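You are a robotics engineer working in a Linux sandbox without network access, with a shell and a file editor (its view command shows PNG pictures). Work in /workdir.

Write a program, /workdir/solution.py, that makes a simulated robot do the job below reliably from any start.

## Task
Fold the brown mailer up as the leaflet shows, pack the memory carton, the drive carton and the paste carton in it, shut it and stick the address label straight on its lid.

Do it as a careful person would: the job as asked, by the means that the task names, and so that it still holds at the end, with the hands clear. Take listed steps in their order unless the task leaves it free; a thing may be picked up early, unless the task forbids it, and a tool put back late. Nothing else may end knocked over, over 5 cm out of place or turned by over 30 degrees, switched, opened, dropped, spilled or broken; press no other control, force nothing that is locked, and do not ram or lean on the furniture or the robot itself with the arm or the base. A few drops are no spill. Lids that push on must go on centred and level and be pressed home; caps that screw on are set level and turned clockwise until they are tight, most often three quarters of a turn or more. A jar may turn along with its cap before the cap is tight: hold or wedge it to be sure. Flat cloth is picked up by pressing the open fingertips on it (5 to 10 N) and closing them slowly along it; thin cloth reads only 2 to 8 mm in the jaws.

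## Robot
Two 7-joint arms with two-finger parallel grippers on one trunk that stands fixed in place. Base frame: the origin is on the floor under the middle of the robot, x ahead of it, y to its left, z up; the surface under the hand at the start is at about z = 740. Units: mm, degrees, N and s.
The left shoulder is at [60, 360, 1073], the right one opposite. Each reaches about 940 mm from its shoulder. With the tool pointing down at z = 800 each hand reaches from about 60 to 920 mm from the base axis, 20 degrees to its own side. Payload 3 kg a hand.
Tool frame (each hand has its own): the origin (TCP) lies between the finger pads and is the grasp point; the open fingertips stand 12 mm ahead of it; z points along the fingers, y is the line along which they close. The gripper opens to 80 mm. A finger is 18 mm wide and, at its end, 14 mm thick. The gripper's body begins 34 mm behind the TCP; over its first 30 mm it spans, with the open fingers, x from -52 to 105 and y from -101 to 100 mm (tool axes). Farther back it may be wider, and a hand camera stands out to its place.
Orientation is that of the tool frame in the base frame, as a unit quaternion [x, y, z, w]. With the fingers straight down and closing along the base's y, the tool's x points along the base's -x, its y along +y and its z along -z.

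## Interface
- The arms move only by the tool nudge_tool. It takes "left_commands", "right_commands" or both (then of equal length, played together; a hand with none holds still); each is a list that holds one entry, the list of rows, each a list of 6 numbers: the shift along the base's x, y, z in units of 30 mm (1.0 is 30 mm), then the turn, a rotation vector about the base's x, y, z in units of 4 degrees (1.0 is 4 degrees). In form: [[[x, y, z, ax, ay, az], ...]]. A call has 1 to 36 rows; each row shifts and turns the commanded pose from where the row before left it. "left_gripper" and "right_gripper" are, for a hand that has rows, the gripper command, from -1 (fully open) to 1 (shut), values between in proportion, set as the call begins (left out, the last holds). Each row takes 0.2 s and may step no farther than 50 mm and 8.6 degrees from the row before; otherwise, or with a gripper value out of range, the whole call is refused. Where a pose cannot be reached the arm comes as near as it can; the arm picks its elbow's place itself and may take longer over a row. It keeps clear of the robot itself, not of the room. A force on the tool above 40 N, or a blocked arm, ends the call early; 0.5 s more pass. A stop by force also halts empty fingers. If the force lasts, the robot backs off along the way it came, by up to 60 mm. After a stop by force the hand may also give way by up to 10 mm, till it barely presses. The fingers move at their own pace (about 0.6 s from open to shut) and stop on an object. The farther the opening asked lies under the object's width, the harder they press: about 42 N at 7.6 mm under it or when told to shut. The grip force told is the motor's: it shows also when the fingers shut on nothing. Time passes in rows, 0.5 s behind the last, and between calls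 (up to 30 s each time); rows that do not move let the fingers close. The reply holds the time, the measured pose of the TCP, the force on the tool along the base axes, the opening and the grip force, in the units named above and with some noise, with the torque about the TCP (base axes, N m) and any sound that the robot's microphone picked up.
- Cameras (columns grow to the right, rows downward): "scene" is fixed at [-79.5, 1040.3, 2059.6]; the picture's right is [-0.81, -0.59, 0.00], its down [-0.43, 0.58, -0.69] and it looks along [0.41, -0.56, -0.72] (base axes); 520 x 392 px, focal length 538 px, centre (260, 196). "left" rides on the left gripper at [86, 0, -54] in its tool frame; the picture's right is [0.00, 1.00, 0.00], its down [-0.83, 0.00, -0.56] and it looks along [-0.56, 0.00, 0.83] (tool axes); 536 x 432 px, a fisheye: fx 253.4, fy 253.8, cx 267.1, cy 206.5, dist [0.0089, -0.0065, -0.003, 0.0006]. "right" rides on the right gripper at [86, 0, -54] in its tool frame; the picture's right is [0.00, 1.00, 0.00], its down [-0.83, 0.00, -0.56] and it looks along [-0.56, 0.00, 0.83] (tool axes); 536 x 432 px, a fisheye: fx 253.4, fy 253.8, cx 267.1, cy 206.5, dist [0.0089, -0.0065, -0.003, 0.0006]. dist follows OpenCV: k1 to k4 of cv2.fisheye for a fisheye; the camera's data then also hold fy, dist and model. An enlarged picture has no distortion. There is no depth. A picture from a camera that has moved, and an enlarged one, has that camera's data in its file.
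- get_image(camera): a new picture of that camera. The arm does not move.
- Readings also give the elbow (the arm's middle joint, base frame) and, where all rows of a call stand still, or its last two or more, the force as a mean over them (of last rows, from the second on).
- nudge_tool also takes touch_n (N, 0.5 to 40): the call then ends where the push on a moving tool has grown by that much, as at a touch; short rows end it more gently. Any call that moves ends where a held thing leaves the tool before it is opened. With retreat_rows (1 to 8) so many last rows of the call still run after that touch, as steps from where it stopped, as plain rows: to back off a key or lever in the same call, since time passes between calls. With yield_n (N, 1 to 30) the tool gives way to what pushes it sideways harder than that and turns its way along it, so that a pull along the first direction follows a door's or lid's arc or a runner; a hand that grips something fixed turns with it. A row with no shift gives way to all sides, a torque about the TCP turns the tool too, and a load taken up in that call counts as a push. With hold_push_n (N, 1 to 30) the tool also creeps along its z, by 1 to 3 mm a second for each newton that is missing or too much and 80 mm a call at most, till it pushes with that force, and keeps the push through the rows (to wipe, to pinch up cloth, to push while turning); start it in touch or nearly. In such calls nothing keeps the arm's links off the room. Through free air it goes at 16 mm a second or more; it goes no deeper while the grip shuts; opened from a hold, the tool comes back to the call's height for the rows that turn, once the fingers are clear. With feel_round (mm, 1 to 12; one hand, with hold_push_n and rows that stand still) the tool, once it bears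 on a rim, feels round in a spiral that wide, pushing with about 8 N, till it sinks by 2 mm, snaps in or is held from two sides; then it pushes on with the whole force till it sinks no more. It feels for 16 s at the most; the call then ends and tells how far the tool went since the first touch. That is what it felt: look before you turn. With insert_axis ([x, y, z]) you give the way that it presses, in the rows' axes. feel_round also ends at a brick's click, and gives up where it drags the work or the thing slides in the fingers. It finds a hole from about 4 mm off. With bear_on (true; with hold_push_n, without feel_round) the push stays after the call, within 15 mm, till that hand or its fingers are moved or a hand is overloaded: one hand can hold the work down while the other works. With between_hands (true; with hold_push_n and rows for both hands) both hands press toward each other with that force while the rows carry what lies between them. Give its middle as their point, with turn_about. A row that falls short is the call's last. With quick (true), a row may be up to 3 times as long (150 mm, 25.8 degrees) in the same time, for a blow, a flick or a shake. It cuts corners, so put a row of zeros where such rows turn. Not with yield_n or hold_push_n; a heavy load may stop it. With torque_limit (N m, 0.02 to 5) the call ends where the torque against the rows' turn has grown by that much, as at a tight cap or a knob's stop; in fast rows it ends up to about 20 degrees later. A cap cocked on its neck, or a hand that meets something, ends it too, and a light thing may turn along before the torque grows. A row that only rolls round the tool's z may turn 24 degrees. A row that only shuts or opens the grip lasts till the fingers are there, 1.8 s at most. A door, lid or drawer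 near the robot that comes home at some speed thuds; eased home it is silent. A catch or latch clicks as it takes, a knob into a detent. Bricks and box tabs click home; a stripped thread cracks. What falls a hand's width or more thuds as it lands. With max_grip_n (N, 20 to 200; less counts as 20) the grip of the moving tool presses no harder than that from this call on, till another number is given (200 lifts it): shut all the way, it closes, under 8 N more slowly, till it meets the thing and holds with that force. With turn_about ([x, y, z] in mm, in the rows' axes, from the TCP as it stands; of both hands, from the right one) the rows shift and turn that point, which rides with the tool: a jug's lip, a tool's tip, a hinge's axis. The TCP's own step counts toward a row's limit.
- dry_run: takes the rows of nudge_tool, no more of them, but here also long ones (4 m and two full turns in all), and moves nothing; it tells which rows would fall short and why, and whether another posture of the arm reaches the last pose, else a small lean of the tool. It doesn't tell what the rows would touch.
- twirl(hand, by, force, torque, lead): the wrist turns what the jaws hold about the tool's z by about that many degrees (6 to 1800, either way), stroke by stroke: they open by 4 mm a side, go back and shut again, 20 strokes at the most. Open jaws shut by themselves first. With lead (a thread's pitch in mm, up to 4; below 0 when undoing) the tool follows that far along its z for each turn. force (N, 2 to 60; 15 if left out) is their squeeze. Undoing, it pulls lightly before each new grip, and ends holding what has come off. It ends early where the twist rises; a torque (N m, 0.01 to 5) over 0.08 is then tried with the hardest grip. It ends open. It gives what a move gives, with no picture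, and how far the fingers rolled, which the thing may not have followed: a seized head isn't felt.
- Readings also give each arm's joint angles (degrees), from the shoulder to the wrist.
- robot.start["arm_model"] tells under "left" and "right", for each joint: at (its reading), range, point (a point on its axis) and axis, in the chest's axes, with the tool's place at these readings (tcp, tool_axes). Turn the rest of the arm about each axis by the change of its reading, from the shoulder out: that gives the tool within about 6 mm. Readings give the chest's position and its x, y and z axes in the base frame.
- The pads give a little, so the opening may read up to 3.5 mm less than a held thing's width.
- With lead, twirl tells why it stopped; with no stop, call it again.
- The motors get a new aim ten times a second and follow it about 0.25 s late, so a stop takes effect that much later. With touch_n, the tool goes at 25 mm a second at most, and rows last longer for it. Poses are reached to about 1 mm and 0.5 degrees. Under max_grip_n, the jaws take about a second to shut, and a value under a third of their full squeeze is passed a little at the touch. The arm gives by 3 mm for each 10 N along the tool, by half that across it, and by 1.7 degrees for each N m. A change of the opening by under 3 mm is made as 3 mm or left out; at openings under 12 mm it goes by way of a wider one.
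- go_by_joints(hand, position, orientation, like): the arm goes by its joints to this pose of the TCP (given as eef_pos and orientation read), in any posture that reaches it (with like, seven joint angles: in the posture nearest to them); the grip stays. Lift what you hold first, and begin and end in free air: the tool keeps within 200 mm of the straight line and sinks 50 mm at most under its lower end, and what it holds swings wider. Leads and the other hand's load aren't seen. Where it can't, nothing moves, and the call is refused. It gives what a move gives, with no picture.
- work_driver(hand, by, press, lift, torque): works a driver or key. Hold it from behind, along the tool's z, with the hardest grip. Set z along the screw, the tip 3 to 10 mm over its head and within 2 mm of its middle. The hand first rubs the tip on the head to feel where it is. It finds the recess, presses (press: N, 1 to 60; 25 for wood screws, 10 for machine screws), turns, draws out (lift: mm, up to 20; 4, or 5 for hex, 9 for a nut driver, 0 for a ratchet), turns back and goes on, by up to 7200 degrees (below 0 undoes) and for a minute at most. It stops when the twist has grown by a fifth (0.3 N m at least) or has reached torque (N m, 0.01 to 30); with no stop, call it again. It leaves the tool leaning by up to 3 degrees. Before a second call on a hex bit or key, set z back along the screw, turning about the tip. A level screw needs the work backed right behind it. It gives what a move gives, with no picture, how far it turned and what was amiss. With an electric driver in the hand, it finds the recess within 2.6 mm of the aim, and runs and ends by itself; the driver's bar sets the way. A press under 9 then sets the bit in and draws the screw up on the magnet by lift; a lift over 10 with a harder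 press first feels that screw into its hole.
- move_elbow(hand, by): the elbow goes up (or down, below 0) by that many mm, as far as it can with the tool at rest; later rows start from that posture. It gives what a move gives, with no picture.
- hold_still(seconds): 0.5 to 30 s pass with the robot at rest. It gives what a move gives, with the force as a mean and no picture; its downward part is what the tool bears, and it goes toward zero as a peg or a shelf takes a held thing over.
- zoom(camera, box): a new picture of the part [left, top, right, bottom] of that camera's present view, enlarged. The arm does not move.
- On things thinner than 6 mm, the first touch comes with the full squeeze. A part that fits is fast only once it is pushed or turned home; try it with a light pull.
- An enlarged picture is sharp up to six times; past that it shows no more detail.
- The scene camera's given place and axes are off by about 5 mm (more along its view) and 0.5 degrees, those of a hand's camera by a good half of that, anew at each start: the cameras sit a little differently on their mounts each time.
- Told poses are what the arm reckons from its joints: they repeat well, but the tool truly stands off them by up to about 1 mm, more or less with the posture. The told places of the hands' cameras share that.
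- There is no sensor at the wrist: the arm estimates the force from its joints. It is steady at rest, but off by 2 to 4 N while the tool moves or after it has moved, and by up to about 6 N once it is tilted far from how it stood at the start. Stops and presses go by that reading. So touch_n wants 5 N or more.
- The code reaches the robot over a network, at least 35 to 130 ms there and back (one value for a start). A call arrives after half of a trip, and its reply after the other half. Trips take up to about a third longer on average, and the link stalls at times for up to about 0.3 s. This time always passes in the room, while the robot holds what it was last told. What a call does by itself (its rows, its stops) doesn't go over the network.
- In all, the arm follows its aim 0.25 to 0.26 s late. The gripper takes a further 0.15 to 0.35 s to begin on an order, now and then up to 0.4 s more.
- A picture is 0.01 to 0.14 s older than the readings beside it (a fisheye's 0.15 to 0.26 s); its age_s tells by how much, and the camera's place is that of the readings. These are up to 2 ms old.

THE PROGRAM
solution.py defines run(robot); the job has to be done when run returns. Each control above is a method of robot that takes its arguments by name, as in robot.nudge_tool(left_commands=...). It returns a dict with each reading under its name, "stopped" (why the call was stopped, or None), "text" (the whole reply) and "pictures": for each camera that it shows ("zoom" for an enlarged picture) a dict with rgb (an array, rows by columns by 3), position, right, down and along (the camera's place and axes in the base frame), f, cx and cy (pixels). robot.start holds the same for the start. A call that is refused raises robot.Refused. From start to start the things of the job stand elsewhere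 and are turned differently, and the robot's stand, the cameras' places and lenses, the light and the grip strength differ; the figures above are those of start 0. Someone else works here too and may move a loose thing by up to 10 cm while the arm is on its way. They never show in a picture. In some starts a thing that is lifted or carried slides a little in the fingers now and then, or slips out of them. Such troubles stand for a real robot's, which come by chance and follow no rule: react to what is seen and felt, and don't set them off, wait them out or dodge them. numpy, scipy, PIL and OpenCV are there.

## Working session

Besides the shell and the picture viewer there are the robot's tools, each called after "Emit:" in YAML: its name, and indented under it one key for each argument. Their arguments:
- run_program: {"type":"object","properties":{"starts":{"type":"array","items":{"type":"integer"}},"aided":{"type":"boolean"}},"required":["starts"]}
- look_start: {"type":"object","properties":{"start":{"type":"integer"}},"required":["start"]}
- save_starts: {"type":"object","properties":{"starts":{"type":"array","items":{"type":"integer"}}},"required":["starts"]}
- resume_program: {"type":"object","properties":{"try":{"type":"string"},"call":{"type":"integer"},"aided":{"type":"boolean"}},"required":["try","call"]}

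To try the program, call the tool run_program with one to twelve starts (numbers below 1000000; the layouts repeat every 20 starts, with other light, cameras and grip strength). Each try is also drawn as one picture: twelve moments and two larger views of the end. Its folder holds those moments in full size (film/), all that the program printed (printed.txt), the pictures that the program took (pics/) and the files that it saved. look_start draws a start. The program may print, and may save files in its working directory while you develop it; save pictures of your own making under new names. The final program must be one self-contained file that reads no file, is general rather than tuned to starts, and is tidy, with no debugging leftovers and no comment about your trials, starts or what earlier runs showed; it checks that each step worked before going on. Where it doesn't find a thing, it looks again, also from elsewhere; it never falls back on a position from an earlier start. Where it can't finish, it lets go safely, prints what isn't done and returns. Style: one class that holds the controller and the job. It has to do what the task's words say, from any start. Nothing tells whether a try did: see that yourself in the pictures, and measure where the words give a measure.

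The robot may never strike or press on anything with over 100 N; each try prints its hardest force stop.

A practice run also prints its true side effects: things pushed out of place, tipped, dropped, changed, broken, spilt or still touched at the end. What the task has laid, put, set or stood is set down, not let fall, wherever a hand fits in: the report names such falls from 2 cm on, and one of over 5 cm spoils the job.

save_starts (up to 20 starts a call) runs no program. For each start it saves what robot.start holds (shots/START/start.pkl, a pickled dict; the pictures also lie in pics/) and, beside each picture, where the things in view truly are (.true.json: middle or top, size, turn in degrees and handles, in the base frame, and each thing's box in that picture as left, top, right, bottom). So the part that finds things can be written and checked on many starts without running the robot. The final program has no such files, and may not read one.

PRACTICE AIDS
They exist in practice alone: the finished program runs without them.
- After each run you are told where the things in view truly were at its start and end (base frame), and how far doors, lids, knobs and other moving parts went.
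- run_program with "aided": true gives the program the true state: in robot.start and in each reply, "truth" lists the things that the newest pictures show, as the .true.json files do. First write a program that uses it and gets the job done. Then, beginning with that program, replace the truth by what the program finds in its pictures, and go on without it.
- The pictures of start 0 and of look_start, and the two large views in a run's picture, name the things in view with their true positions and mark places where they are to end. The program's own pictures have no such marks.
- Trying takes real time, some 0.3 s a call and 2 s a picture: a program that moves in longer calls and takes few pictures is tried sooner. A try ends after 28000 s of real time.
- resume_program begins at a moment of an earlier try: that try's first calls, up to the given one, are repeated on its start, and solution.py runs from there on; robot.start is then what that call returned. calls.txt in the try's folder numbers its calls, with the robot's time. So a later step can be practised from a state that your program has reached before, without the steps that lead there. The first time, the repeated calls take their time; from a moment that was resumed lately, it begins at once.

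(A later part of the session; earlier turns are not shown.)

```bash
cd /workdir && wc -l src/*.py && cat src/build.sh && cat src/res.sh && cat src/a_head.py
```

```text
   330 src/a_head.py
    13 src/all.py
   322 src/b_see.py
   107 src/c_plan.py
   878 src/d_job.py
    11 src/hh.py
   143 src/kin.py
    44 src/mock.py
   165 src/overlay.py
    12 src/replay.py
    43 src/search.py
    23 src/t1.py
    15 src/t2.py
    17 src/t3.py
     9 src/t4.py
    21 src/t5.py
    22 src/t6.py
    28 src/t7.py
    16 src/t8.py
    15 src/walls.py
    19 src/worlds.py
    19 src/x1.py
  2272 total
#!/bin/bash
# build.sh            -> final program in /workdir/final.py
# build.sh dev 'code' -> solution.py with the logging overlay
cd /workdir/src; cat a_head.py b_see.py c_plan.py d_job.py > ../final.py
if [ "$1" = dev ]; then (cat ../final.py overlay.py; echo "$2") > ../solution.py; fi
python -m pyflakes ../final.py 2>/dev/null; wc -l ../final.py
#!/bin/bash
# res.sh run n 'first step' ['extra code']
cd /workdir; code=$(python3 - "$@" <<'P'
import sys,glob,base64
d=glob.glob('/workdir/runs/'+sys.argv[1]+'*')[0]
b=base64.b64encode(open(f'{d}/state{int(sys.argv[2]):03d}.pkl','rb').read()).decode()
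print(f"import base64\nDev.state=pickle.loads(base64.b64decode('{b}'))\nDev.first={sys.argv[3]!r}\nDev.override=True")
print(sys.argv[4] if len(sys.argv)>4 else '')
P
); src/build.sh dev "$code"
"""Folds the mailer, packs the three cartons, shuts the lid and sticks the address label on it.

Lengths are in mm and angles in degrees. A pose is (position, rotation matrix) in the base frame,
and a place is (x, y, heading) on the table. The mailer's frame has its origin on the table under
the middle of its floor, u toward the lid and v to the left. A side is 1 for left and -1 for right.
"""
import itertools
import re

import cv2
import numpy as np
from scipy import ndimage
from scipy.spatial.transform import Rotation

LEFT, RIGHT = 'left', 'right'
HAND = {1: LEFT, -1: RIGHT}
SIDE = {LEFT: 1, RIGHT: -1}
X, Y, Z = np.eye(3)
TABLE = 740.0
TIP = 12.0
HALF = 1.35


def vec(*values):
    return np.array(values, float)


def unit(vector):
    return vector / np.linalg.norm(vector)


def turn(axis, degrees):
    return Rotation.from_rotvec(np.radians(degrees) * axis).as_matrix()


def polar(degrees, along=1.0, across=0.0):
    c, s = np.cos(np.radians(degrees)), np.sin(np.radians(degrees))
    return vec(along * c - across * s, along * s + across * c)


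def bearing(vector):
    return np.degrees(np.arctan2(vector[1], vector[0]))


def rising(degrees):
    """The direction that rises from +u by an angle."""
    return turn(-Y, degrees) @ X


def frame(z, x):
    z = unit(z)
    x = unit(x - z * (x @ z))
    return np.column_stack([x, np.cross(z, x), z])


def downward(camera, lean=0):
    """Fingers down and the camera toward a bearing; the hand leans toward its camera."""
    return turn(Z, camera) @ turn(Y, lean) @ frame(-Z, X)


def shifted(pose, shift):
    return pose[0] + shift, pose[1]


def ramp(values, low, high):
    return np.clip((values - low) / (high - low), 0, 1)


def lack(gap, wanted):
    return np.maximum(wanted - gap, 0) / 5


def wrap(degrees):
    return (degrees + 180) % 360 - 180


def oblong(u0, u1, v0, v1):
    return [(u0, v0), (u1, v0), (u1, v1), (u0, v1)]


def mirrored(corners, su, sv):
    return [(su * u, sv * v) for u, v in corners]


EAR = [(59, 95.2), (59, 145), (65, 148), (107, 148), (121, 124), (123.3, 95.2)]
WING = [(128, 87), (130, 100), (138, 115), (153, 132), (174, 147), (208, 147), (228, 87)]
TUCK = [(234, 83), (278, 83), (291, 76), (296.5, 63)]
FRONT = [(-56.5, 95.2), (-125.3, 95.2), (-125.3, 12), (-116, 5)]
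# name: parent, a point of the crease, the crease's axis, outline on the flat blank
PANELS = {
    'floor': (None, None, None, oblong(-56.5, 56.5, -98, 98)),
    'front': ('floor', (-56.5, 0), Y, FRONT + mirrored(FRONT, 1, -1)[::-1]),
    'back': ('floor', (56.5, 0), -Y, oblong(56.5, 124.5, -95.2, 95.2)),
    'lid': ('back', (124.5, 0), -Y, oblong(124.5, 234, -87, 87)),
    'tuck': ('lid', (234, 0), -Y, TUCK + mirrored(TUCK, 1, -1)[::-1]),
}
for _side, _name in HAND.items():
    PANELS.update({f'{_name} {part}': (parent, (0, _side * crease), _side * X, mirrored(corners, 1, _side))
                   for part, parent, crease, corners in (
                       ('front ear', 'front', 95.2, mirrored(EAR, -1, 1)),
                       ('back ear', 'back', 95.2, EAR),
                       ('wing', 'lid', 87, WING),
                       ('outer', 'floor', 98, oblong(-58.5, 58.5, 98, 166.3)),
                       ('top', f'{_name} outer', 166.3, oblong(-54.5, 54.5, 166.3, 173.1)),
                       ('inner', f'{_name} top', 173.1, [(-54, 173.1), (54, 173.1), (51, 240.5), (-51, 240.5)]))})
# How a flat flap on the left is lifted by its edge: the point of its crease, the bearing and distance of the
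# edge from there, the bearing of the camera, the hand's lean, and how far it moves aside after the first lift.
FLAPS = {
    'front': ((-56.5, 22), 180, 69, 90, 10, 58),
    'back ear': ((86, 95.2), 90, 53.3, 90, 8, 0),
    'wing': ((191, 87), 90, 60, 90, 8, 0),
    'inner': ((0, 169.7), 90, 70.8, 180, 0, 0),
}
LOOSE = {'back': 2, 'lid': 5, 'tuck': 5, 'left wing': 6, 'right wing': 6}
LID_HINGE = vec(56.5, 0, 69.35)
LID_LENGTH = 109.5
LID_HOLD = 91.5, -1
# name: size, its v in the box, and the roll that keeps the outer finger off the wall
CARTONS = {'memory': ((85, 46, 16), 43, 6), 'drive': ((98, 40, 16), -46, -6), 'paste': ((90, 28, 17), -3, 0)}
LABEL_HEIGHT = 75.0
LABEL_V = -18.0
LABEL_PITCH = 50
# Postures of a resting arm: the camera's bearing and the lean of the left hand, and the joint angles. With the
# elbow out for work from above and up for work from the side, the arms keep clear of each other and of their stops.
FROM_ABOVE = 90, 0, [-85, 74, 110, 127, -65, 95, -44]
FROM_SIDE = 90, 50, [20, -2, -36, 129, 48, 77, -128]
CAMERA_UP = -90, -50, [20, -2, -36, 129, 48, 77, 52]
HIGH_ELBOW = 90, 0, [-11, -10, 11, 133, 2, 57, -92]

CELL = 5.0
GRID = np.stack(np.meshgrid(np.arange(100, 1100, CELL), np.arange(-650, 750, CELL), [TABLE], indexing='ij'), axis=-1)[:, :, 0]
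SHOULDER = {LEFT: vec(60, 360), RIGHT: vec(60, -360)}
WRIST = 207
NEAR, REACH = 358, 775
WORK_PLACE = vec(485, 40, 0)
BOX_PLACE = vec(505, 10, 5)
# In the mailer's frame: the blank, where the hands' bodies and the fingers come down to the height of the
# feeder and of a carton, and where the box and its upright lid keep a hand from a carton.
BLANK = [panel[3] for panel in PANELS.values()]
HANDS = [oblong(-200, 190, -200, 198), oblong(-200, 104, -275, 272), oblong(-110, 56, -310, 310), oblong(-42, 36, -362, 362)]
FINGERS = [oblong(70, 102, -176, 0), oblong(175, 207, -175, 0), oblong(-14, 14, -278, 0)]
SHUTTING = [oblong(-100, 115, -245, 245), oblong(-60, 225, -150, 100)]
WRISTS = (-20, 285, 345, 1), (-88, 105, 340, 0.2)
BESIDE_BOX = [oblong(-20, 130, -258, 0), oblong(-130, 0, -210, 0)]


class MailerJob:
    def __init__(self, robot):
        self.robot = robot
        self.reading = dict(robot.start)
        self.aim = {hand: self.pose(hand) for hand in SIDE}
        self.mounts = {hand: np.zeros(6) for hand in SIDE}
        self.rims = {name: self.outline([(*corner, HALF) for corner in panel[3]]) for name, panel in PANELS.items()}
        self.postures = dict.fromkeys(SIDE)
        self.clicks = 0
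        self.place = None
        self.folds = dict.fromkeys(PANELS, 0.0)
        self.holder = self.held_by = self.anchor = None
        self.cartons = {}
        self.carried = self.packing = None
        self.label = None
        self.near_edge = self.right_edge = self.back = None
        self.work_place = None

    # ---- Controller ----

    def call(self, control, **arguments):
        try:
            reply = getattr(self.robot, control)(**arguments)
        except self.robot.Refused as refusal:
            raise RuntimeError(f'{control} was refused: {refusal}') from None
        self.reading.update(reply)
        self.clicks += reply['text'].partition('heard:')[2].partition('\n')[0].count('click')
        return reply

    def pose(self, hand):
        return vec(*self.reading[hand + '_eef_pos']), Rotation.from_quat(self.reading[hand + '_orientation']).as_matrix()

    def opening(self, hand):
        return self.reading[hand + '_grip_width']

    def force(self, hand):
        return vec(*self.reading[hand + '_contact_force'])

    @staticmethod
    def rows(poses, step, spin):
        """Rows that lead through the poses, none longer than the step or turning more than the spin."""
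        rows = []
        for (start, before), (end, after) in zip(poses, poses[1:]):
            shift, twist = end - start, Rotation.from_matrix(after @ before.T).as_rotvec(degrees=True)
            count = max(1, int(np.ceil(max(np.linalg.norm(shift) / step, np.linalg.norm(twist) / spin) - 1e-6)))
            rows += [np.r_[shift / 30 / count, twist / 4 / count].tolist()] * count
        return rows

    def rows_played(self):
        """After a stop that only tells of card leaving the jaws, how many rows had been played; else 0."""
        stop = self.reading['stopped'] or ''
        return int(re.search(r'row (\d+)', stop)[1]) if 'held thing left' in stop and not self.carried else 0

    def play(self, paths, step=25, spin=6, grips=None, **options):
        """Takes each hand through its poses. Gives what ended that early, or None."""
        rows = {hand: self.rows([self.aim[hand], *poses], step, spin) for hand, poses in paths.items()}
        count = max(len(entry) for entry in rows.values())
        options.update({hand + '_gripper': float(1 - opening / 40) for hand, opening in (grips or {}).items() if opening is not None})
        for first in range(0, count, 36):
            for hand, entry in rows.items():
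                options[hand + '_commands'] = [(entry + [[0.0] * 6] * count)[first:min(first + 36, count)]]
            reply = self.call('nudge_tool', **options)
            if reply['stopped']:
                break
        if self.rows_played():
            paths = {hand: [pose for index, pose in enumerate(poses, 1) if index == len(poses)
                            or len(self.rows([self.aim[hand], *poses[:index]], step, spin)) >= first + self.rows_played()]
                     for hand, poses in paths.items()}
            self.aim = {hand: self.pose(hand) for hand in SIDE}
            return self.play(paths, step, spin, **options)
        trouble = reply['stopped']
        if trouble:
            self.aim = {hand: self.pose(hand) for hand in SIDE}
            return trouble
        for hand, poses in paths.items():
            position, rotation = self.pose(hand)
            off = np.linalg.norm(position - poses[-1][0])
            skew = np.degrees(Rotation.from_matrix(rotation @ poses[-1][1].T).magnitude())
            astray = np.linalg.norm(self.force(hand)) < 5 and (off > 2.5 or skew > 2)
            short = 'short by' in reply['text']
            self.aim[hand] = (position, rotation) if short or astray else poses[-1]
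            if short and (off > 8 or skew > 6):
                trouble = f'the {hand} arm falls short'
        return trouble

    def move(self, hand, poses, step=25, spin=6, grip=None, **options):
        trouble = self.play({hand: poses}, step, spin, {hand: grip}, **options)
        if trouble:
            raise RuntimeError(trouble)

    def shift(self, hand, shift, step=35):
        self.move(hand, [shifted(self.aim[hand], shift)], step)

    def grip(self, hand, opening, rows=2, **options):
        self.move(hand, [self.aim[hand]] * rows, grip=opening, **options)

    def wait(self, seconds):
        self.call('hold_still', seconds=seconds)

    def winding(self, hand, pose):
        """The way to a pose that turns the camera round the side on which the wrist has room."""
        start, middle = self.aim[hand], 95 * SIDE[hand]
        change = wrap(bearing(pose[1][:, 0]) - middle) - wrap(bearing(start[1][:, 0]) - middle)
        return [((start[0] + pose[0]) / 2, turn(Z, change / 2) @ start[1]), pose] if abs(change) > 150 else [pose]

    def hop(self, hand, pose, height=100, grip=None, step=25):
        """Goes up, across with the fingertips at that height or more, and down to a pose."""
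        def lifted(low):
            return shifted(low, Z * max(TABLE + TIP + height - low[0][2], 0))

        if self.aim[hand][0][2] < TABLE + TIP + height - 1:
            self.move(hand, [lifted(self.aim[hand])], 45)
        self.move(hand, self.winding(hand, lifted(pose)), 48, 8.5, grip)
        if pose[0][2] < TABLE + TIP + height - 1:
            self.move(hand, [pose], step)

    def push(self, hand, axis, force, poses):
        """Goes through the poses, one a row, keeping up a push along the axis. Gives the push at the end."""
        self.call('nudge_tool', **{hand + '_commands': [self.rows(poses, 50, 8.6)]}, hold_push_n=force, insert_axis=axis.tolist())
        if self.rows_played():
            return self.push(hand, axis, force, poses[self.rows_played() - 1:])
        pushing = -self.force(hand) @ axis
        self.aim[hand] = self.pose(hand)[0] + axis * max(pushing, 0) * 0.35, poses[-1][1]
        return pushing

    def press_down(self, hand, force, rows=8):
        return self.push(hand, -Z, force, [self.aim[hand]] * rows)

    def swing(self, hand, pose, like):
        """Goes to a pose by the joints, into the posture nearest to the given angles."""
        order = dict(hand=hand, position=pose[0].tolist(), orientation=Rotation.from_matrix(pose[1]).as_quat().tolist(), like=like)
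        try:
            reply = self.call('go_by_joints', **order)
        except RuntimeError:
            self.play({hand: self.winding(hand, pose)}, 48, 8.5)
            reply = self.call('go_by_joints', **order)
        self.aim[hand] = self.pose(hand)
        if reply['stopped']:
            raise RuntimeError(reply['stopped'])

    def chain(self, hand, angles):
        """For rows of joint angles: the tool's position and rotation, and each joint's axis and a point on it."""
        model = self.robot.start['arm_model'][hand]
        rotation, shift, axes, points = np.tile(np.eye(3), (len(angles), 1, 1)), vec(*self.reading['chest position']), [], []
        for axis, point, change in zip(model['axis'], model['point'], (angles - model['at']).T):
            axes.append(rotation @ axis)
            points.append(rotation @ point + shift)
            rotation = rotation @ turn(unit(vec(*axis)), change[:, None])
            shift = points[-1] - rotation @ point
        return rotation @ model['tcp'] + shift, rotation @ np.transpose(model['tool_axes']), np.stack(axes, 1), np.stack(points, 1)

    def posture_for(self, hand, poses):
        """Joint angles at the first pose from which the arm follows the others far from its stops, with its elbow high."""
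        low, high = np.transpose(self.robot.start['arm_model'][hand]['range'])
        angles, first, merit = np.random.default_rng(0).uniform(low + 15, high - 15, (300, 7)), None, 25
        for pose in poses:
            before = angles
            for _ in range(70 if first is None else 8):
                position, rotation, axes, points = self.chain(hand, angles)
                error = np.hstack([(pose[0] - position) / 300, Rotation.from_matrix(pose[1] @ rotation.transpose(0, 2, 1)).as_rotvec()])
                off = np.linalg.norm(error, axis=1, keepdims=True)
                slopes = np.concatenate([np.cross(axes, position[:, None] - points) / 300, axes], axis=2)
                change = slopes @ np.linalg.solve(slopes.transpose(0, 2, 1) @ slopes + 1e-3 * np.eye(6), error[..., None])
                angles = np.clip(angles + np.degrees(change[..., 0]) / np.maximum(off / 0.3, 1), low, high)
            if first is None:
                first = before = angles
            merit = np.min([np.broadcast_to(merit, len(angles)), np.minimum(angles - low, high - angles).min(1), 25 - 3000 * off[:, 0],
                            50 - abs(angles - before).max(1), (points[:, 3, 2] - 1000) / 5, (SIDE[hand] * points[:, 3, 1] - 30) / 4], axis=0)
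        return first[np.argmax(merit - 0.01 * abs(first - self.reading[hand + '_joint angles']).sum(1))].tolist()

    def rest(self, hand, posture=FROM_ABOVE):
        """Takes a hand high up on its own side, and its arm into a known posture."""
        camera, lean, angles = posture
        pose = vec(540, SIDE[hand] * 360, 1050), downward(SIDE[hand] * camera, lean)
        above = shifted(self.aim[hand], Z * max(1020 - self.aim[hand][0][2], 0))
        self.play({hand: [above, ((above[0] + 2 * pose[0]) / 3, above[1])]}, 48)
        self.swing(hand, pose, angles)
        self.postures[hand] = posture

    def picture(self, hand):
        """A view from a hand's camera, taken once the arm has settled."""
        self.wait(0.5)
        return self.develop(hand, self.call('get_image', camera=hand)['pictures'][hand])
```

```bash
cd /workdir && cat src/d_job.py | sed -n 1,420p
```

```text
    # ---- Poses on the mailer ----

    def tcp(self, point, rotation):
        return self.placed(vec(*point), self.place), turn(Z, self.place[2]) @ rotation

    def tip(self, point, rotation):
        return self.tcp(vec(*point) - TIP * rotation[:, 2], rotation)

    def along(self, direction):
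        return turn(Z, self.place[2]) @ direction

    def local(self, point):
        return (point - vec(*self.place[:2], TABLE)) @ turn(Z, self.place[2])

    def pin_pose(self, u, v, lean, height):
        return self.tip((u, v, 2 * HALF + polar(lean, 9)[1] + height), downward(np.sign(v) * 90, lean))

    def flap_pose(self, flap, side, angle, under=0, gap=0, up=0):
        """The shut fingertips at the free edge of a flap that stands at an angle, or so far under that edge."""
        (u, v), outward, length, camera, lean, aside = FLAPS[flap]
        narrow = outward == camera
        edge = polar(angle, length, -HALF) - polar(max(angle, 90 if narrow else 105), under)
        u, v = vec(u, v + (aside if under else 0)) + polar(outward, edge[0] + gap + (8 if narrow else 12.5))
        return self.tip((u, side * v, HALF + edge[1] + up), downward(side * camera, np.interp(angle, (50, 100), (0, lean))))

    def flap_axis(self, flap, side, angle):
        """From the free edge of a flap toward its crease."""
        flat, up = polar(angle)
        return -self.along(vec(*polar(side * FLAPS[flap][1], flat), up))

    def front_pose(self, side, angle, radius=57):
        out, up = polar(angle, radius)
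        return self.tcp((-56.5 - out, side * 65, HALF + up), turn(Y, angle - 90) @ downward(side * 90, 15))

    def ear_pose(self, side, angle, height=40):
        """One finger of the half-open hand behind a front ear."""
        out, back = polar(angle, 38, -HALF)
        return self.tip((back - 84.5 + np.interp(angle, (75, 105), (-18, 0)), side * (104 + out), height),
                        turn(Y, np.interp(angle, (0, 50), (9, 0))) @ downward(side * 90, np.interp(angle, (-20, 75), (-10, 12))))

    def wing_grip(self, back, wing, bend=0, radius=47):
        """The jaws on the right wing, by which the back wall is first raised."""
        lid = rising(back + bend)
        flat, up = polar(wing)
        out = -flat * Y + up * rising(back + bend + 90)
        return self.tcp(vec(56.5, -87.5, HALF) + 68 * rising(back) + 66 * lid + radius * out, frame(-out, -lid))

    def corner_pose(self, side, back, lid, away=0, slant=36, v=74, radius=93):
        """The jaws on a side edge of the lid."""
        up = rising(back + lid)
        c, s = polar(slant)
        fingers = -(c * side * Y + s * up)
        return self.tip(vec(56.5, side * v, HALF) + 68 * rising(back) + radius * up - away * fingers, frame(fingers, s * side * Y - c * up))

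    def inner_grip(self, side, outer, inner, radius=52):
        """The jaws on an inner wall, given its slope and that of its outer wall."""
        v, z = vec(98, HALF) + polar(outer, 68.3) + polar(outer + (inner - outer) / 4, 6.8) + polar(inner, radius)
        return self.tcp((-6, side * v, z), turn(X, side * (inner - 90)) @ downward(180, 8))

    def straddle_pose(self, side, opening, v, z, lean):
        """The jaws over a side wall, with the edge of the outer pad at (v, z)."""
        rotation = turn(X, -side * lean) @ downward(180, np.interp(v, (150, 215), (8, 0)))
        v, z = vec(v, z) + polar(90 - lean, TIP, opening / 2)
        return self.tcp((-6, side * v, z), rotation)

    def wing_pose(self, side, angle, radius=38, gap=0):
        """The shut fingers lie behind a wing of the upright lid."""
        rotation = frame(vec(0, *polar(15, -1)) * (1, side, 1), -Z)
        normal, out = vec(*polar(side * angle), 0), vec(*polar(side * (angle + 90)), 0)
        gap += HALF + 9 * abs(rotation[:, 0] @ normal) + 14 * abs(rotation[:, 1] @ normal)
        return self.tip(LID_HINGE + (0, side * 87, 66) + radius * out + gap * normal, rotation)

    def tuck_grip(self, tuck, away=0, lid=0):
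        """The right jaws on the side edge of the tuck flap."""
        position, rotation = self.corner_pose(-1, 90, 0, away, 15, 68, 151)
        offset, bend = position - self.placed(LID_HINGE + LID_LENGTH * Z, self.place), turn(self.along(-Y), lid + tuck)
        return self.placed(LID_HINGE + LID_LENGTH * rising(90 + lid), self.place) + bend @ offset, bend @ rotation @ turn(Z, 180)

    def fork_pose(self, lid, opening, reach=62, gap=0):
        """The jaws astride the ridge of lid and tuck; the rear fingertip lies on the lid, so far from the ridge."""
        rotation = turn(Y, np.interp(lid, (0, 63, 70, 80), (52, -11, -9, 0))) @ downward(90)
        point = LID_HINGE + 14 * Y + (LID_LENGTH - reach) * rising(90 + lid) + (HALF + gap) * rising(lid)
        return self.tip(point - opening / 2 * rotation[:, 1], rotation)

    # ---- Holding the mailer ----

    def planar(self, hand):
        position, rotation = self.pose(hand)
        return vec(*(position + TIP * rotation[:, 2])[:2], bearing(rotation[:, 1]))

    def hold(self, hand, by):
        self.holder, self.held_by, self.anchor = hand, by, (self.planar(hand), self.place)

    def follow(self):
        """The mailer goes where the hand that holds it goes."""
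        (then, place), now = self.anchor, self.planar(self.holder)
        change = wrap(now[2] - then[2])
        self.place = vec(*(now[:2] + polar(change, *(place - then)[:2])), wrap(place[2] + change))

    def hover(self, hand, pose, height, grip, folds=()):
        """Hops to pose() and looks at the mailer from there, again and again if it has been moved."""
        if self.postures[hand] == FROM_ABOVE and self.reading[hand + '_joint angles'][1] < 35:
            self.rest(hand)
        for _ in range(4):
            self.hop(hand, pose(), height, grip)
            if self.look(hand, folds=folds) < 12:
                return
            if self.held_by == 'pin':
                break
        raise RuntimeError('the mailer has moved')

    def away(self, hand, height=180):
        """Takes a hand to its side of the mailer, from where it sees all of it."""
        heading = np.clip(self.place[2], -30, 30)
        position = self.placed(vec(60 if self.folds['back'] < 25 else -25, SIDE[hand] * 255, height), (*self.place[:2], heading))
        self.hop(hand, (position, downward(heading + SIDE[hand] * 90)), height - 70)

    def bear(self, hand):
        """Sets the push of a pinning hand to 25 N."""
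        self.shift(hand, (self.force(hand) - 25 * Z) * (0.4, 0.4, 0.36), 3)

    def pin(self, hand, u, v, lean):
        """Holds the blank down with both fingertips."""
        self.move(hand, [self.pin_pose(u, v, lean, 4)], 30)
        self.move(hand, [self.pin_pose(u, v, lean, -9)], 4)
        self.bear(hand)
        self.hold(hand, 'pin')

    def put_pin(self, hand, u, v, lean):
        self.hover(hand, lambda: self.pin_pose(u, v, lean, 100), 100, 80)
        self.pin(hand, u, v, lean)

    def renew_hold(self):
        """A force stop makes both hands give way."""
        if self.held_by == 'pin' and self.force(self.holder)[2] < 15:
            self.aim[self.holder] = self.pose(self.holder)
            self.bear(self.holder)
            self.bear(self.holder)
        if self.held_by == 'lid' and self.force(self.holder)[2] < 7:
            self.press_down(self.holder, 16)

    def release(self, away=70):
        hand = self.holder
        if self.held_by == 'pin':
            self.follow()
            self.move(hand, [(self.pose(hand)[0] + away * Z, self.aim[hand][1])], 35)
        else:
            self.grip(hand, 44)
            self.shift(hand, -away * self.aim[hand][1][:, 2])
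        self.holder = self.held_by = None

    def clamp(self, hand, what, thickest=7):
        self.grip(hand, 0)
        if not 1.2 < self.opening(hand) < thickest:
            raise RuntimeError(f'the {what} is not in the jaws')

    # ---- Folding ----

    def loosen(self, hand, flap, side, force):
        """Pushes on the edge of a flat flap and lifts it, so that it stays open by a finger's width."""
        def pose(angle=0, gap=0, up=0):
            return self.flap_pose(flap, side, angle, 0, gap, up)

        self.move(hand, [pose(0, -14, 6)], 30)
        self.move(hand, [pose(0, -14)], 3)
        level = self.pose(hand)[0][2] - pose(up=2 * HALF)[0][2]
        self.move(hand, [pose(0, -14, 6), pose(0, 6, 6)], 10)
        for _ in range(4):
            self.renew_hold()
            low, pushing = pose(0, 6, level + 0.65), 0
            if not self.play({hand: [shifted(low, 2 * Z), low, low]}, 8):
                error = self.pose(hand)[0][2] - low[0][2]
                if abs(error) > 0.8:
                    self.shift(hand, -error / 2 * Z)
                self.push(hand, self.flap_axis(flap, side, 0), force, [low] * 7)
                self.follow()
            if not self.reading['stopped']:
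                pushing = self.push(hand, self.flap_axis(flap, side, 20), force,
                                    [pose(angle) for angle in (0, 1.5, 4, 7, 10, 14, 18, 22, 26, 30, 34, 38, 42, 42, 42)])
                self.follow()
            height = self.local(self.pose(hand)[0])[2] - 8
            clear = self.pose(hand)[0] - 7 * self.flap_axis(flap, side, 0) + 3 * Z, self.aim[hand][1]
            self.move(hand, [clear, pose(0, 0, 0.8 * height + 4), pose(0, 7, 0.4 * height + 4)])
            self.aim[hand] = self.pose(hand)[0], self.aim[hand][1]
            self.follow()
            if pushing > 3.5:
                return level
        raise RuntimeError(f'the {flap} does not come up')

    def bend(self, hand, flap, side, level, top, dwell, press=0):
        """Gets under a loosened flap and bends it far enough over for it to spring back to where it should stand."""
        def pose(angle, under=11, gap=0, up=0):
            return self.flap_pose(flap, side, angle, under, gap, up)

        low = pose(0, 0.01, 5, level + 2.5)
        self.move(hand, [low], 20)
        self.push(hand, self.flap_axis(flap, side, 0), 8, [low] * 8)
        self.push(hand, self.flap_axis(flap, side, 10), 8, [pose(angle, 10) for angle in (9, 12, 16, 21, 27, 33, 39, 45, 51, 57)])
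        if self.reading['stopped']:
            raise RuntimeError(self.reading['stopped'])
        self.follow()
        self.move(hand, [pose(angle) for angle in (*range(70, top, 8), top)], 13)
        for _ in range(3 if press else 0):
            self.push(hand, self.flap_axis(flap, side, 60), press, [self.aim[hand]] * 16)
            if not self.reading['stopped']:
                break
            self.renew_hold()
        self.wait(dwell)
        self.move(hand, [pose(angle) for angle in np.linspace(top, top / 2, 4)[1:]] + [pose(top / 2, 1, 12, 15)], 28)
        self.follow()

    def lift_flap(self, flap, side, force, top, dwell):
        hand, name = HAND[side], f'{HAND[side]} {flap}'
        self.renew_hold()
        self.hover(hand, lambda: self.flap_pose(flap, side, 0, 0, -14, 100), 100, 0, [name])
        level = self.loosen(hand, flap, side, force) if self.folds[name] < 10 else 0
        self.bend(hand, flap, side, level, top, dwell)
        self.folds[name] = 0.56 * top

    def check_fold(self, hand, name, least):
        self.away(hand)
        self.look(hand, folds=[name])
        if self.folds[name] < least:
            raise RuntimeError(f'the {name} is not folded')

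    def front_is_near(self):
        """Whether the front wall lies too near the right shoulder for that arm."""
        return np.linalg.norm(self.placed(-125 * X, self.place)[:2] - SHOULDER[RIGHT]) < 340

    def raise_front(self):
        if self.folds['front'] > 70:
            return
        facing = 1 if abs(self.place[2]) < 90 else -1
        cramped = self.gaps(self.zone([oblong(40, 140, 0, facing * 172)]), self.feeder_rim(), self.place).min() < 12
        worker, holder = (LEFT, RIGHT) if cramped or self.front_is_near() or self.place[2] < -20 else (RIGHT, LEFT)
        side = SIDE[worker] * facing
        for _ in range(3):
            self.play({holder: self.winding(holder, self.pin_pose(60, -side * 38, 20, 90)),
                       worker: self.winding(worker, self.flap_pose('front', side, 0, 0, -14, 100))}, 48, 8.5, {holder: 80, worker: 0})
            if self.look(LEFT, RIGHT) < 12:
                break
        self.pin(holder, 60, -side * 38, 20)
        if self.look(worker) > 12:
            raise RuntimeError('the mailer has moved')
        level = self.loosen(worker, 'front', side, 10) if self.folds['front'] < 10 else 0
        self.release(10)
        self.pin(holder, 120, -side * 42, 18)
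        self.bend(worker, 'front', side, level, 134, 3, 26)
        self.folds['front'] = 86
        self.release(100)
        self.away(holder)
        self.check_fold(worker, 'front', 70)

    def take_front(self, side):
        hand = HAND[side]
        if self.holder == hand:
            return
        if self.holder:
            self.release()
        self.away(HAND[-side])
        self.hover(hand, lambda: self.front_pose(side, 86, 125), 110, 44)
        self.move(hand, [self.front_pose(side, 86)])
        self.clamp(hand, 'front wall')
        self.folds['front'] = 86
        self.hold(hand, 'front')

    def slide(self, route):
        """The hand that holds the mailer slides it through the places."""
        position, rotation = self.aim[self.holder]
        poses = [(self.placed(self.local(position), place) + Z, turn(Z, place[2] - self.place[2]) @ rotation) for place in route]
        self.move(self.holder, poses[:-1] + [shifted(poses[-1], -Z)], 12, 4)
        self.follow()

    def carry_blank(self):
        self.take_front(1 if self.front_is_near() else -1)
        self.slide(self.work_place)

    def fold_front_ear(self, side):
        hand, name = HAND[side], f'{HAND[side]} front ear'
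        self.take_front(-side)
        self.hover(hand, lambda: self.ear_pose(side, -24, 100), 100, 50)
        self.move(hand, [self.ear_pose(side, -24)], 30)
        self.move(hand, [self.ear_pose(side, angle) for angle in range(-10, 125, 12)], 20)
        self.move(hand, [self.tip((-51.3, side * 69, 40), turn(Y, -3) @ downward(side * 90, 12))] * 3, 8, grip=20)
        self.wait(3)
        self.move(hand, [self.ear_pose(side, angle) for angle in (122, 100, 85)] + [self.ear_pose(side, 85, 90)], 20, grip=50)
        self.folds[name] = 87
        self.check_fold(hand, name, 60)

    def pin_beside(self, side, u):
        """The hand on one side pins the lid's root while the other one works."""
        if (self.holder, self.held_by) != (HAND[side], 'pin'):
            if self.holder:
                self.release()
            self.away(HAND[-side])
            self.put_pin(HAND[side], u, side * 58, 10)

    def fold_back_ear(self, side):
        self.pin_beside(-side, 100 if side > 0 else 135)
        self.lift_flap('back ear', side, 9, 150, 3)
        self.check_fold(HAND[side], f'{HAND[side]} back ear', 60)

    def raise_back(self):
        """Creases the back wall by way of the right wing, and ends with the right hand holding the lid upright."""
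        if self.folds['back'] > 25:
            return
        if self.folds['right wing'] < 40:
            self.pin_beside(1, 135)
            self.lift_flap('wing', -1, 9, 105, 2)
            self.check_fold(RIGHT, 'right wing', 40)
            self.release()
        self.put_pin(LEFT, 0, 200, 5)
        self.rest(RIGHT, FROM_SIDE)
        self.hover(RIGHT, lambda: self.wing_grip(0, 62, radius=95), 100, 44)
        self.move(RIGHT, [self.wing_grip(0, 62)], 20)
        self.clamp(RIGHT, 'wing')
        self.move(RIGHT, [self.wing_grip(back, np.interp(back, (0, 80), (62, 0)), min(5, back / 2))
                          for back in (5, 10, 15, 20, 28, 36, 44, 52, 60, 68, 76, 84, 91)], 25, 8.5)
        self.wait(3)
        self.move(RIGHT, [self.wing_grip(back, np.interp(back, (44, 85), (25, 0)), 2) for back in range(84, 43, -8)], 28, 8.5)
        self.folds.update({'back': 42, 'right wing': 24})
        self.grip(RIGHT, 76, 3)
        self.move(RIGHT, [self.corner_pose(-1, 42, 2, 0, 15, 124, 76), self.corner_pose(-1, 42, 2, 0, 34, 104, 88),
                          self.corner_pose(-1, 42, 2)], 20, 8)
        self.folds['right wing'] = 2
        self.stand_lid(-1)

    def stand_lid(self, side):
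        """Grips the lid's corner, stands the back wall upright on the table and lets the other hand go."""
        hand = HAND[side]
        self.clamp(hand, 'lid')
        self.move(hand, [self.corner_pose(side, back, np.interp(back, (42, 60), (2, 10))) for back in range(round(self.folds['back']) + 8, 85, 8)]
                  + [self.corner_pose(side, *LID_HOLD)], 20, 8.5)
        self.press_down(hand, 16, 10)
        self.folds.update(back=89, lid=2)
        if self.held_by == 'lid':
            self.leave_lid(-side)
            self.press_down(hand, 16)
        elif self.holder:
            self.release(100)
        self.hold(hand, 'lid')

    def leave_lid(self, side):
        """Lets go of the lid's corner, and on the way turns the wing back out of the side wall's way."""
        behind = self.corner_pose(side, 89, 1, v=122, radius=74)
        spread = shifted(behind, self.along(40 * X))
        self.grip(HAND[side], 44)
        self.move(HAND[side], [self.corner_pose(side, 89, 1, v=105, radius=100), behind, spread, spread, spread], 15)
        self.move(HAND[side], [behind, self.corner_pose(side, 89, 1, 60, v=122, radius=74)])

    def take_lid(self, side):
        """The hand on one side takes the lid's corner, if need be from the other hand."""
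        hand, back, lid = HAND[side], self.folds['back'], self.folds['lid']
        if self.holder == hand:
            return
        if back < 75:
            self.take_front(-side)
        self.rest(hand, FROM_SIDE)
        if self.held_by == 'lid':
            self.hop(hand, self.corner_pose(side, back, lid, 70), 150, 50)
        else:
            self.hover(hand, lambda: self.corner_pose(side, back, lid, 70), 150, 50 if back > 75 else 76)
        self.move(hand, [self.corner_pose(side, back, lid)], 20)
        self.stand_lid(side)

    def crease_wall(self, side):
        """Raises a side wall by its inner wall, which leaves both standing half way."""
        hand = HAND[side]
        if self.folds[f'{hand} inner'] < 35:
            self.lift_flap('inner', side, 8, 112, 1)
        self.move(hand, [self.straddle_pose(side, 45, 230, 90, 22)], 30, grip=45)
        self.move(hand, [self.straddle_pose(side, 45, 205, 24, 22), self.inner_grip(side, 2, 66)], 15)
        self.grip(hand, 20)
        self.clamp(hand, 'inner wall')
        self.folds.update({f'{hand} outer': 46, f'{hand} inner': 46})
        self.move(hand, [self.inner_grip(side, *slopes) for slopes in
                         ((12, 74), (24, 82), (35, 90), (50, 99), (60, 104), (70, 109), (80, 113), (90, 116))], 12)
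        self.wait(3.5)
        self.move(hand, [self.inner_grip(side, *slopes) for slopes in ((75, 108), (60, 100), (50, 95))], 15)
        self.grip(hand, 58, 3)
        self.move(hand, [self.inner_grip(side, 50, 95, 100)])

    def seat_wall(self, side):
        """Pinches the doubled wall, which brings its tabs over the slots, and presses them in with the palm.

        A hard pinch creases the wall; only a light one lets the inner wall slide down.
        """
        hand, pose, hard = HAND[side], self.straddle_pose(side, 9.5, 99.4, 33, 0), True
        for _ in range(7):
            pinch = [shifted(pose, rise * Z) for rise in np.linspace(-1, 3 * hard, 6)]
            if self.play({hand: pinch}, grips={hand: 0 if hard else 9.5}):
                self.play({hand: pinch[2:]})
            pose = vec(*self.pose(hand)[0][:2], pose[0][2]), pose[1]
            closed = self.opening(hand) < 12.5
            if closed and not hard:
                self.push(hand, -Z, 29, [pose] * 9)
            hard = not closed
            self.play({hand: [shifted(self.pose(hand), Z)] * 3}, grips={hand: 30})
            self.push(hand, -Z, 24, [pose] * 6)
            self.play({hand: [shifted(self.pose(hand), 5 * Z)] * 2}, grips={hand: 26})
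            if self.clicks >= 2:
                return

    def fold_wall(self, side):
        hand = HAND[side]

        def jaws(opening, *path):
            return [self.straddle_pose(side, opening, *point) for point in path]

        self.take_lid(-side)
        self.rest(hand)
        if self.folds[f'{hand} outer'] < 25:
            self.crease_wall(side)
        self.clicks = 0
        self.move(hand, jaws(58, (240, 120, 35), (215, 50, 45)), 30, grip=58)
        self.move(hand, jaws(58, (150, 38, 45)), 12)
        self.move(hand, jaws(58, (124, 44, 42), (110, 50, 34)), 10)
        self.move(hand, jaws(58, (100, 55, 25), (98.5, 52, 12)), 8)
        self.play({hand: jaws(40, (98.5, 46, 5), (98.5, 37, 0))}, 8, grips={hand: 40})
```

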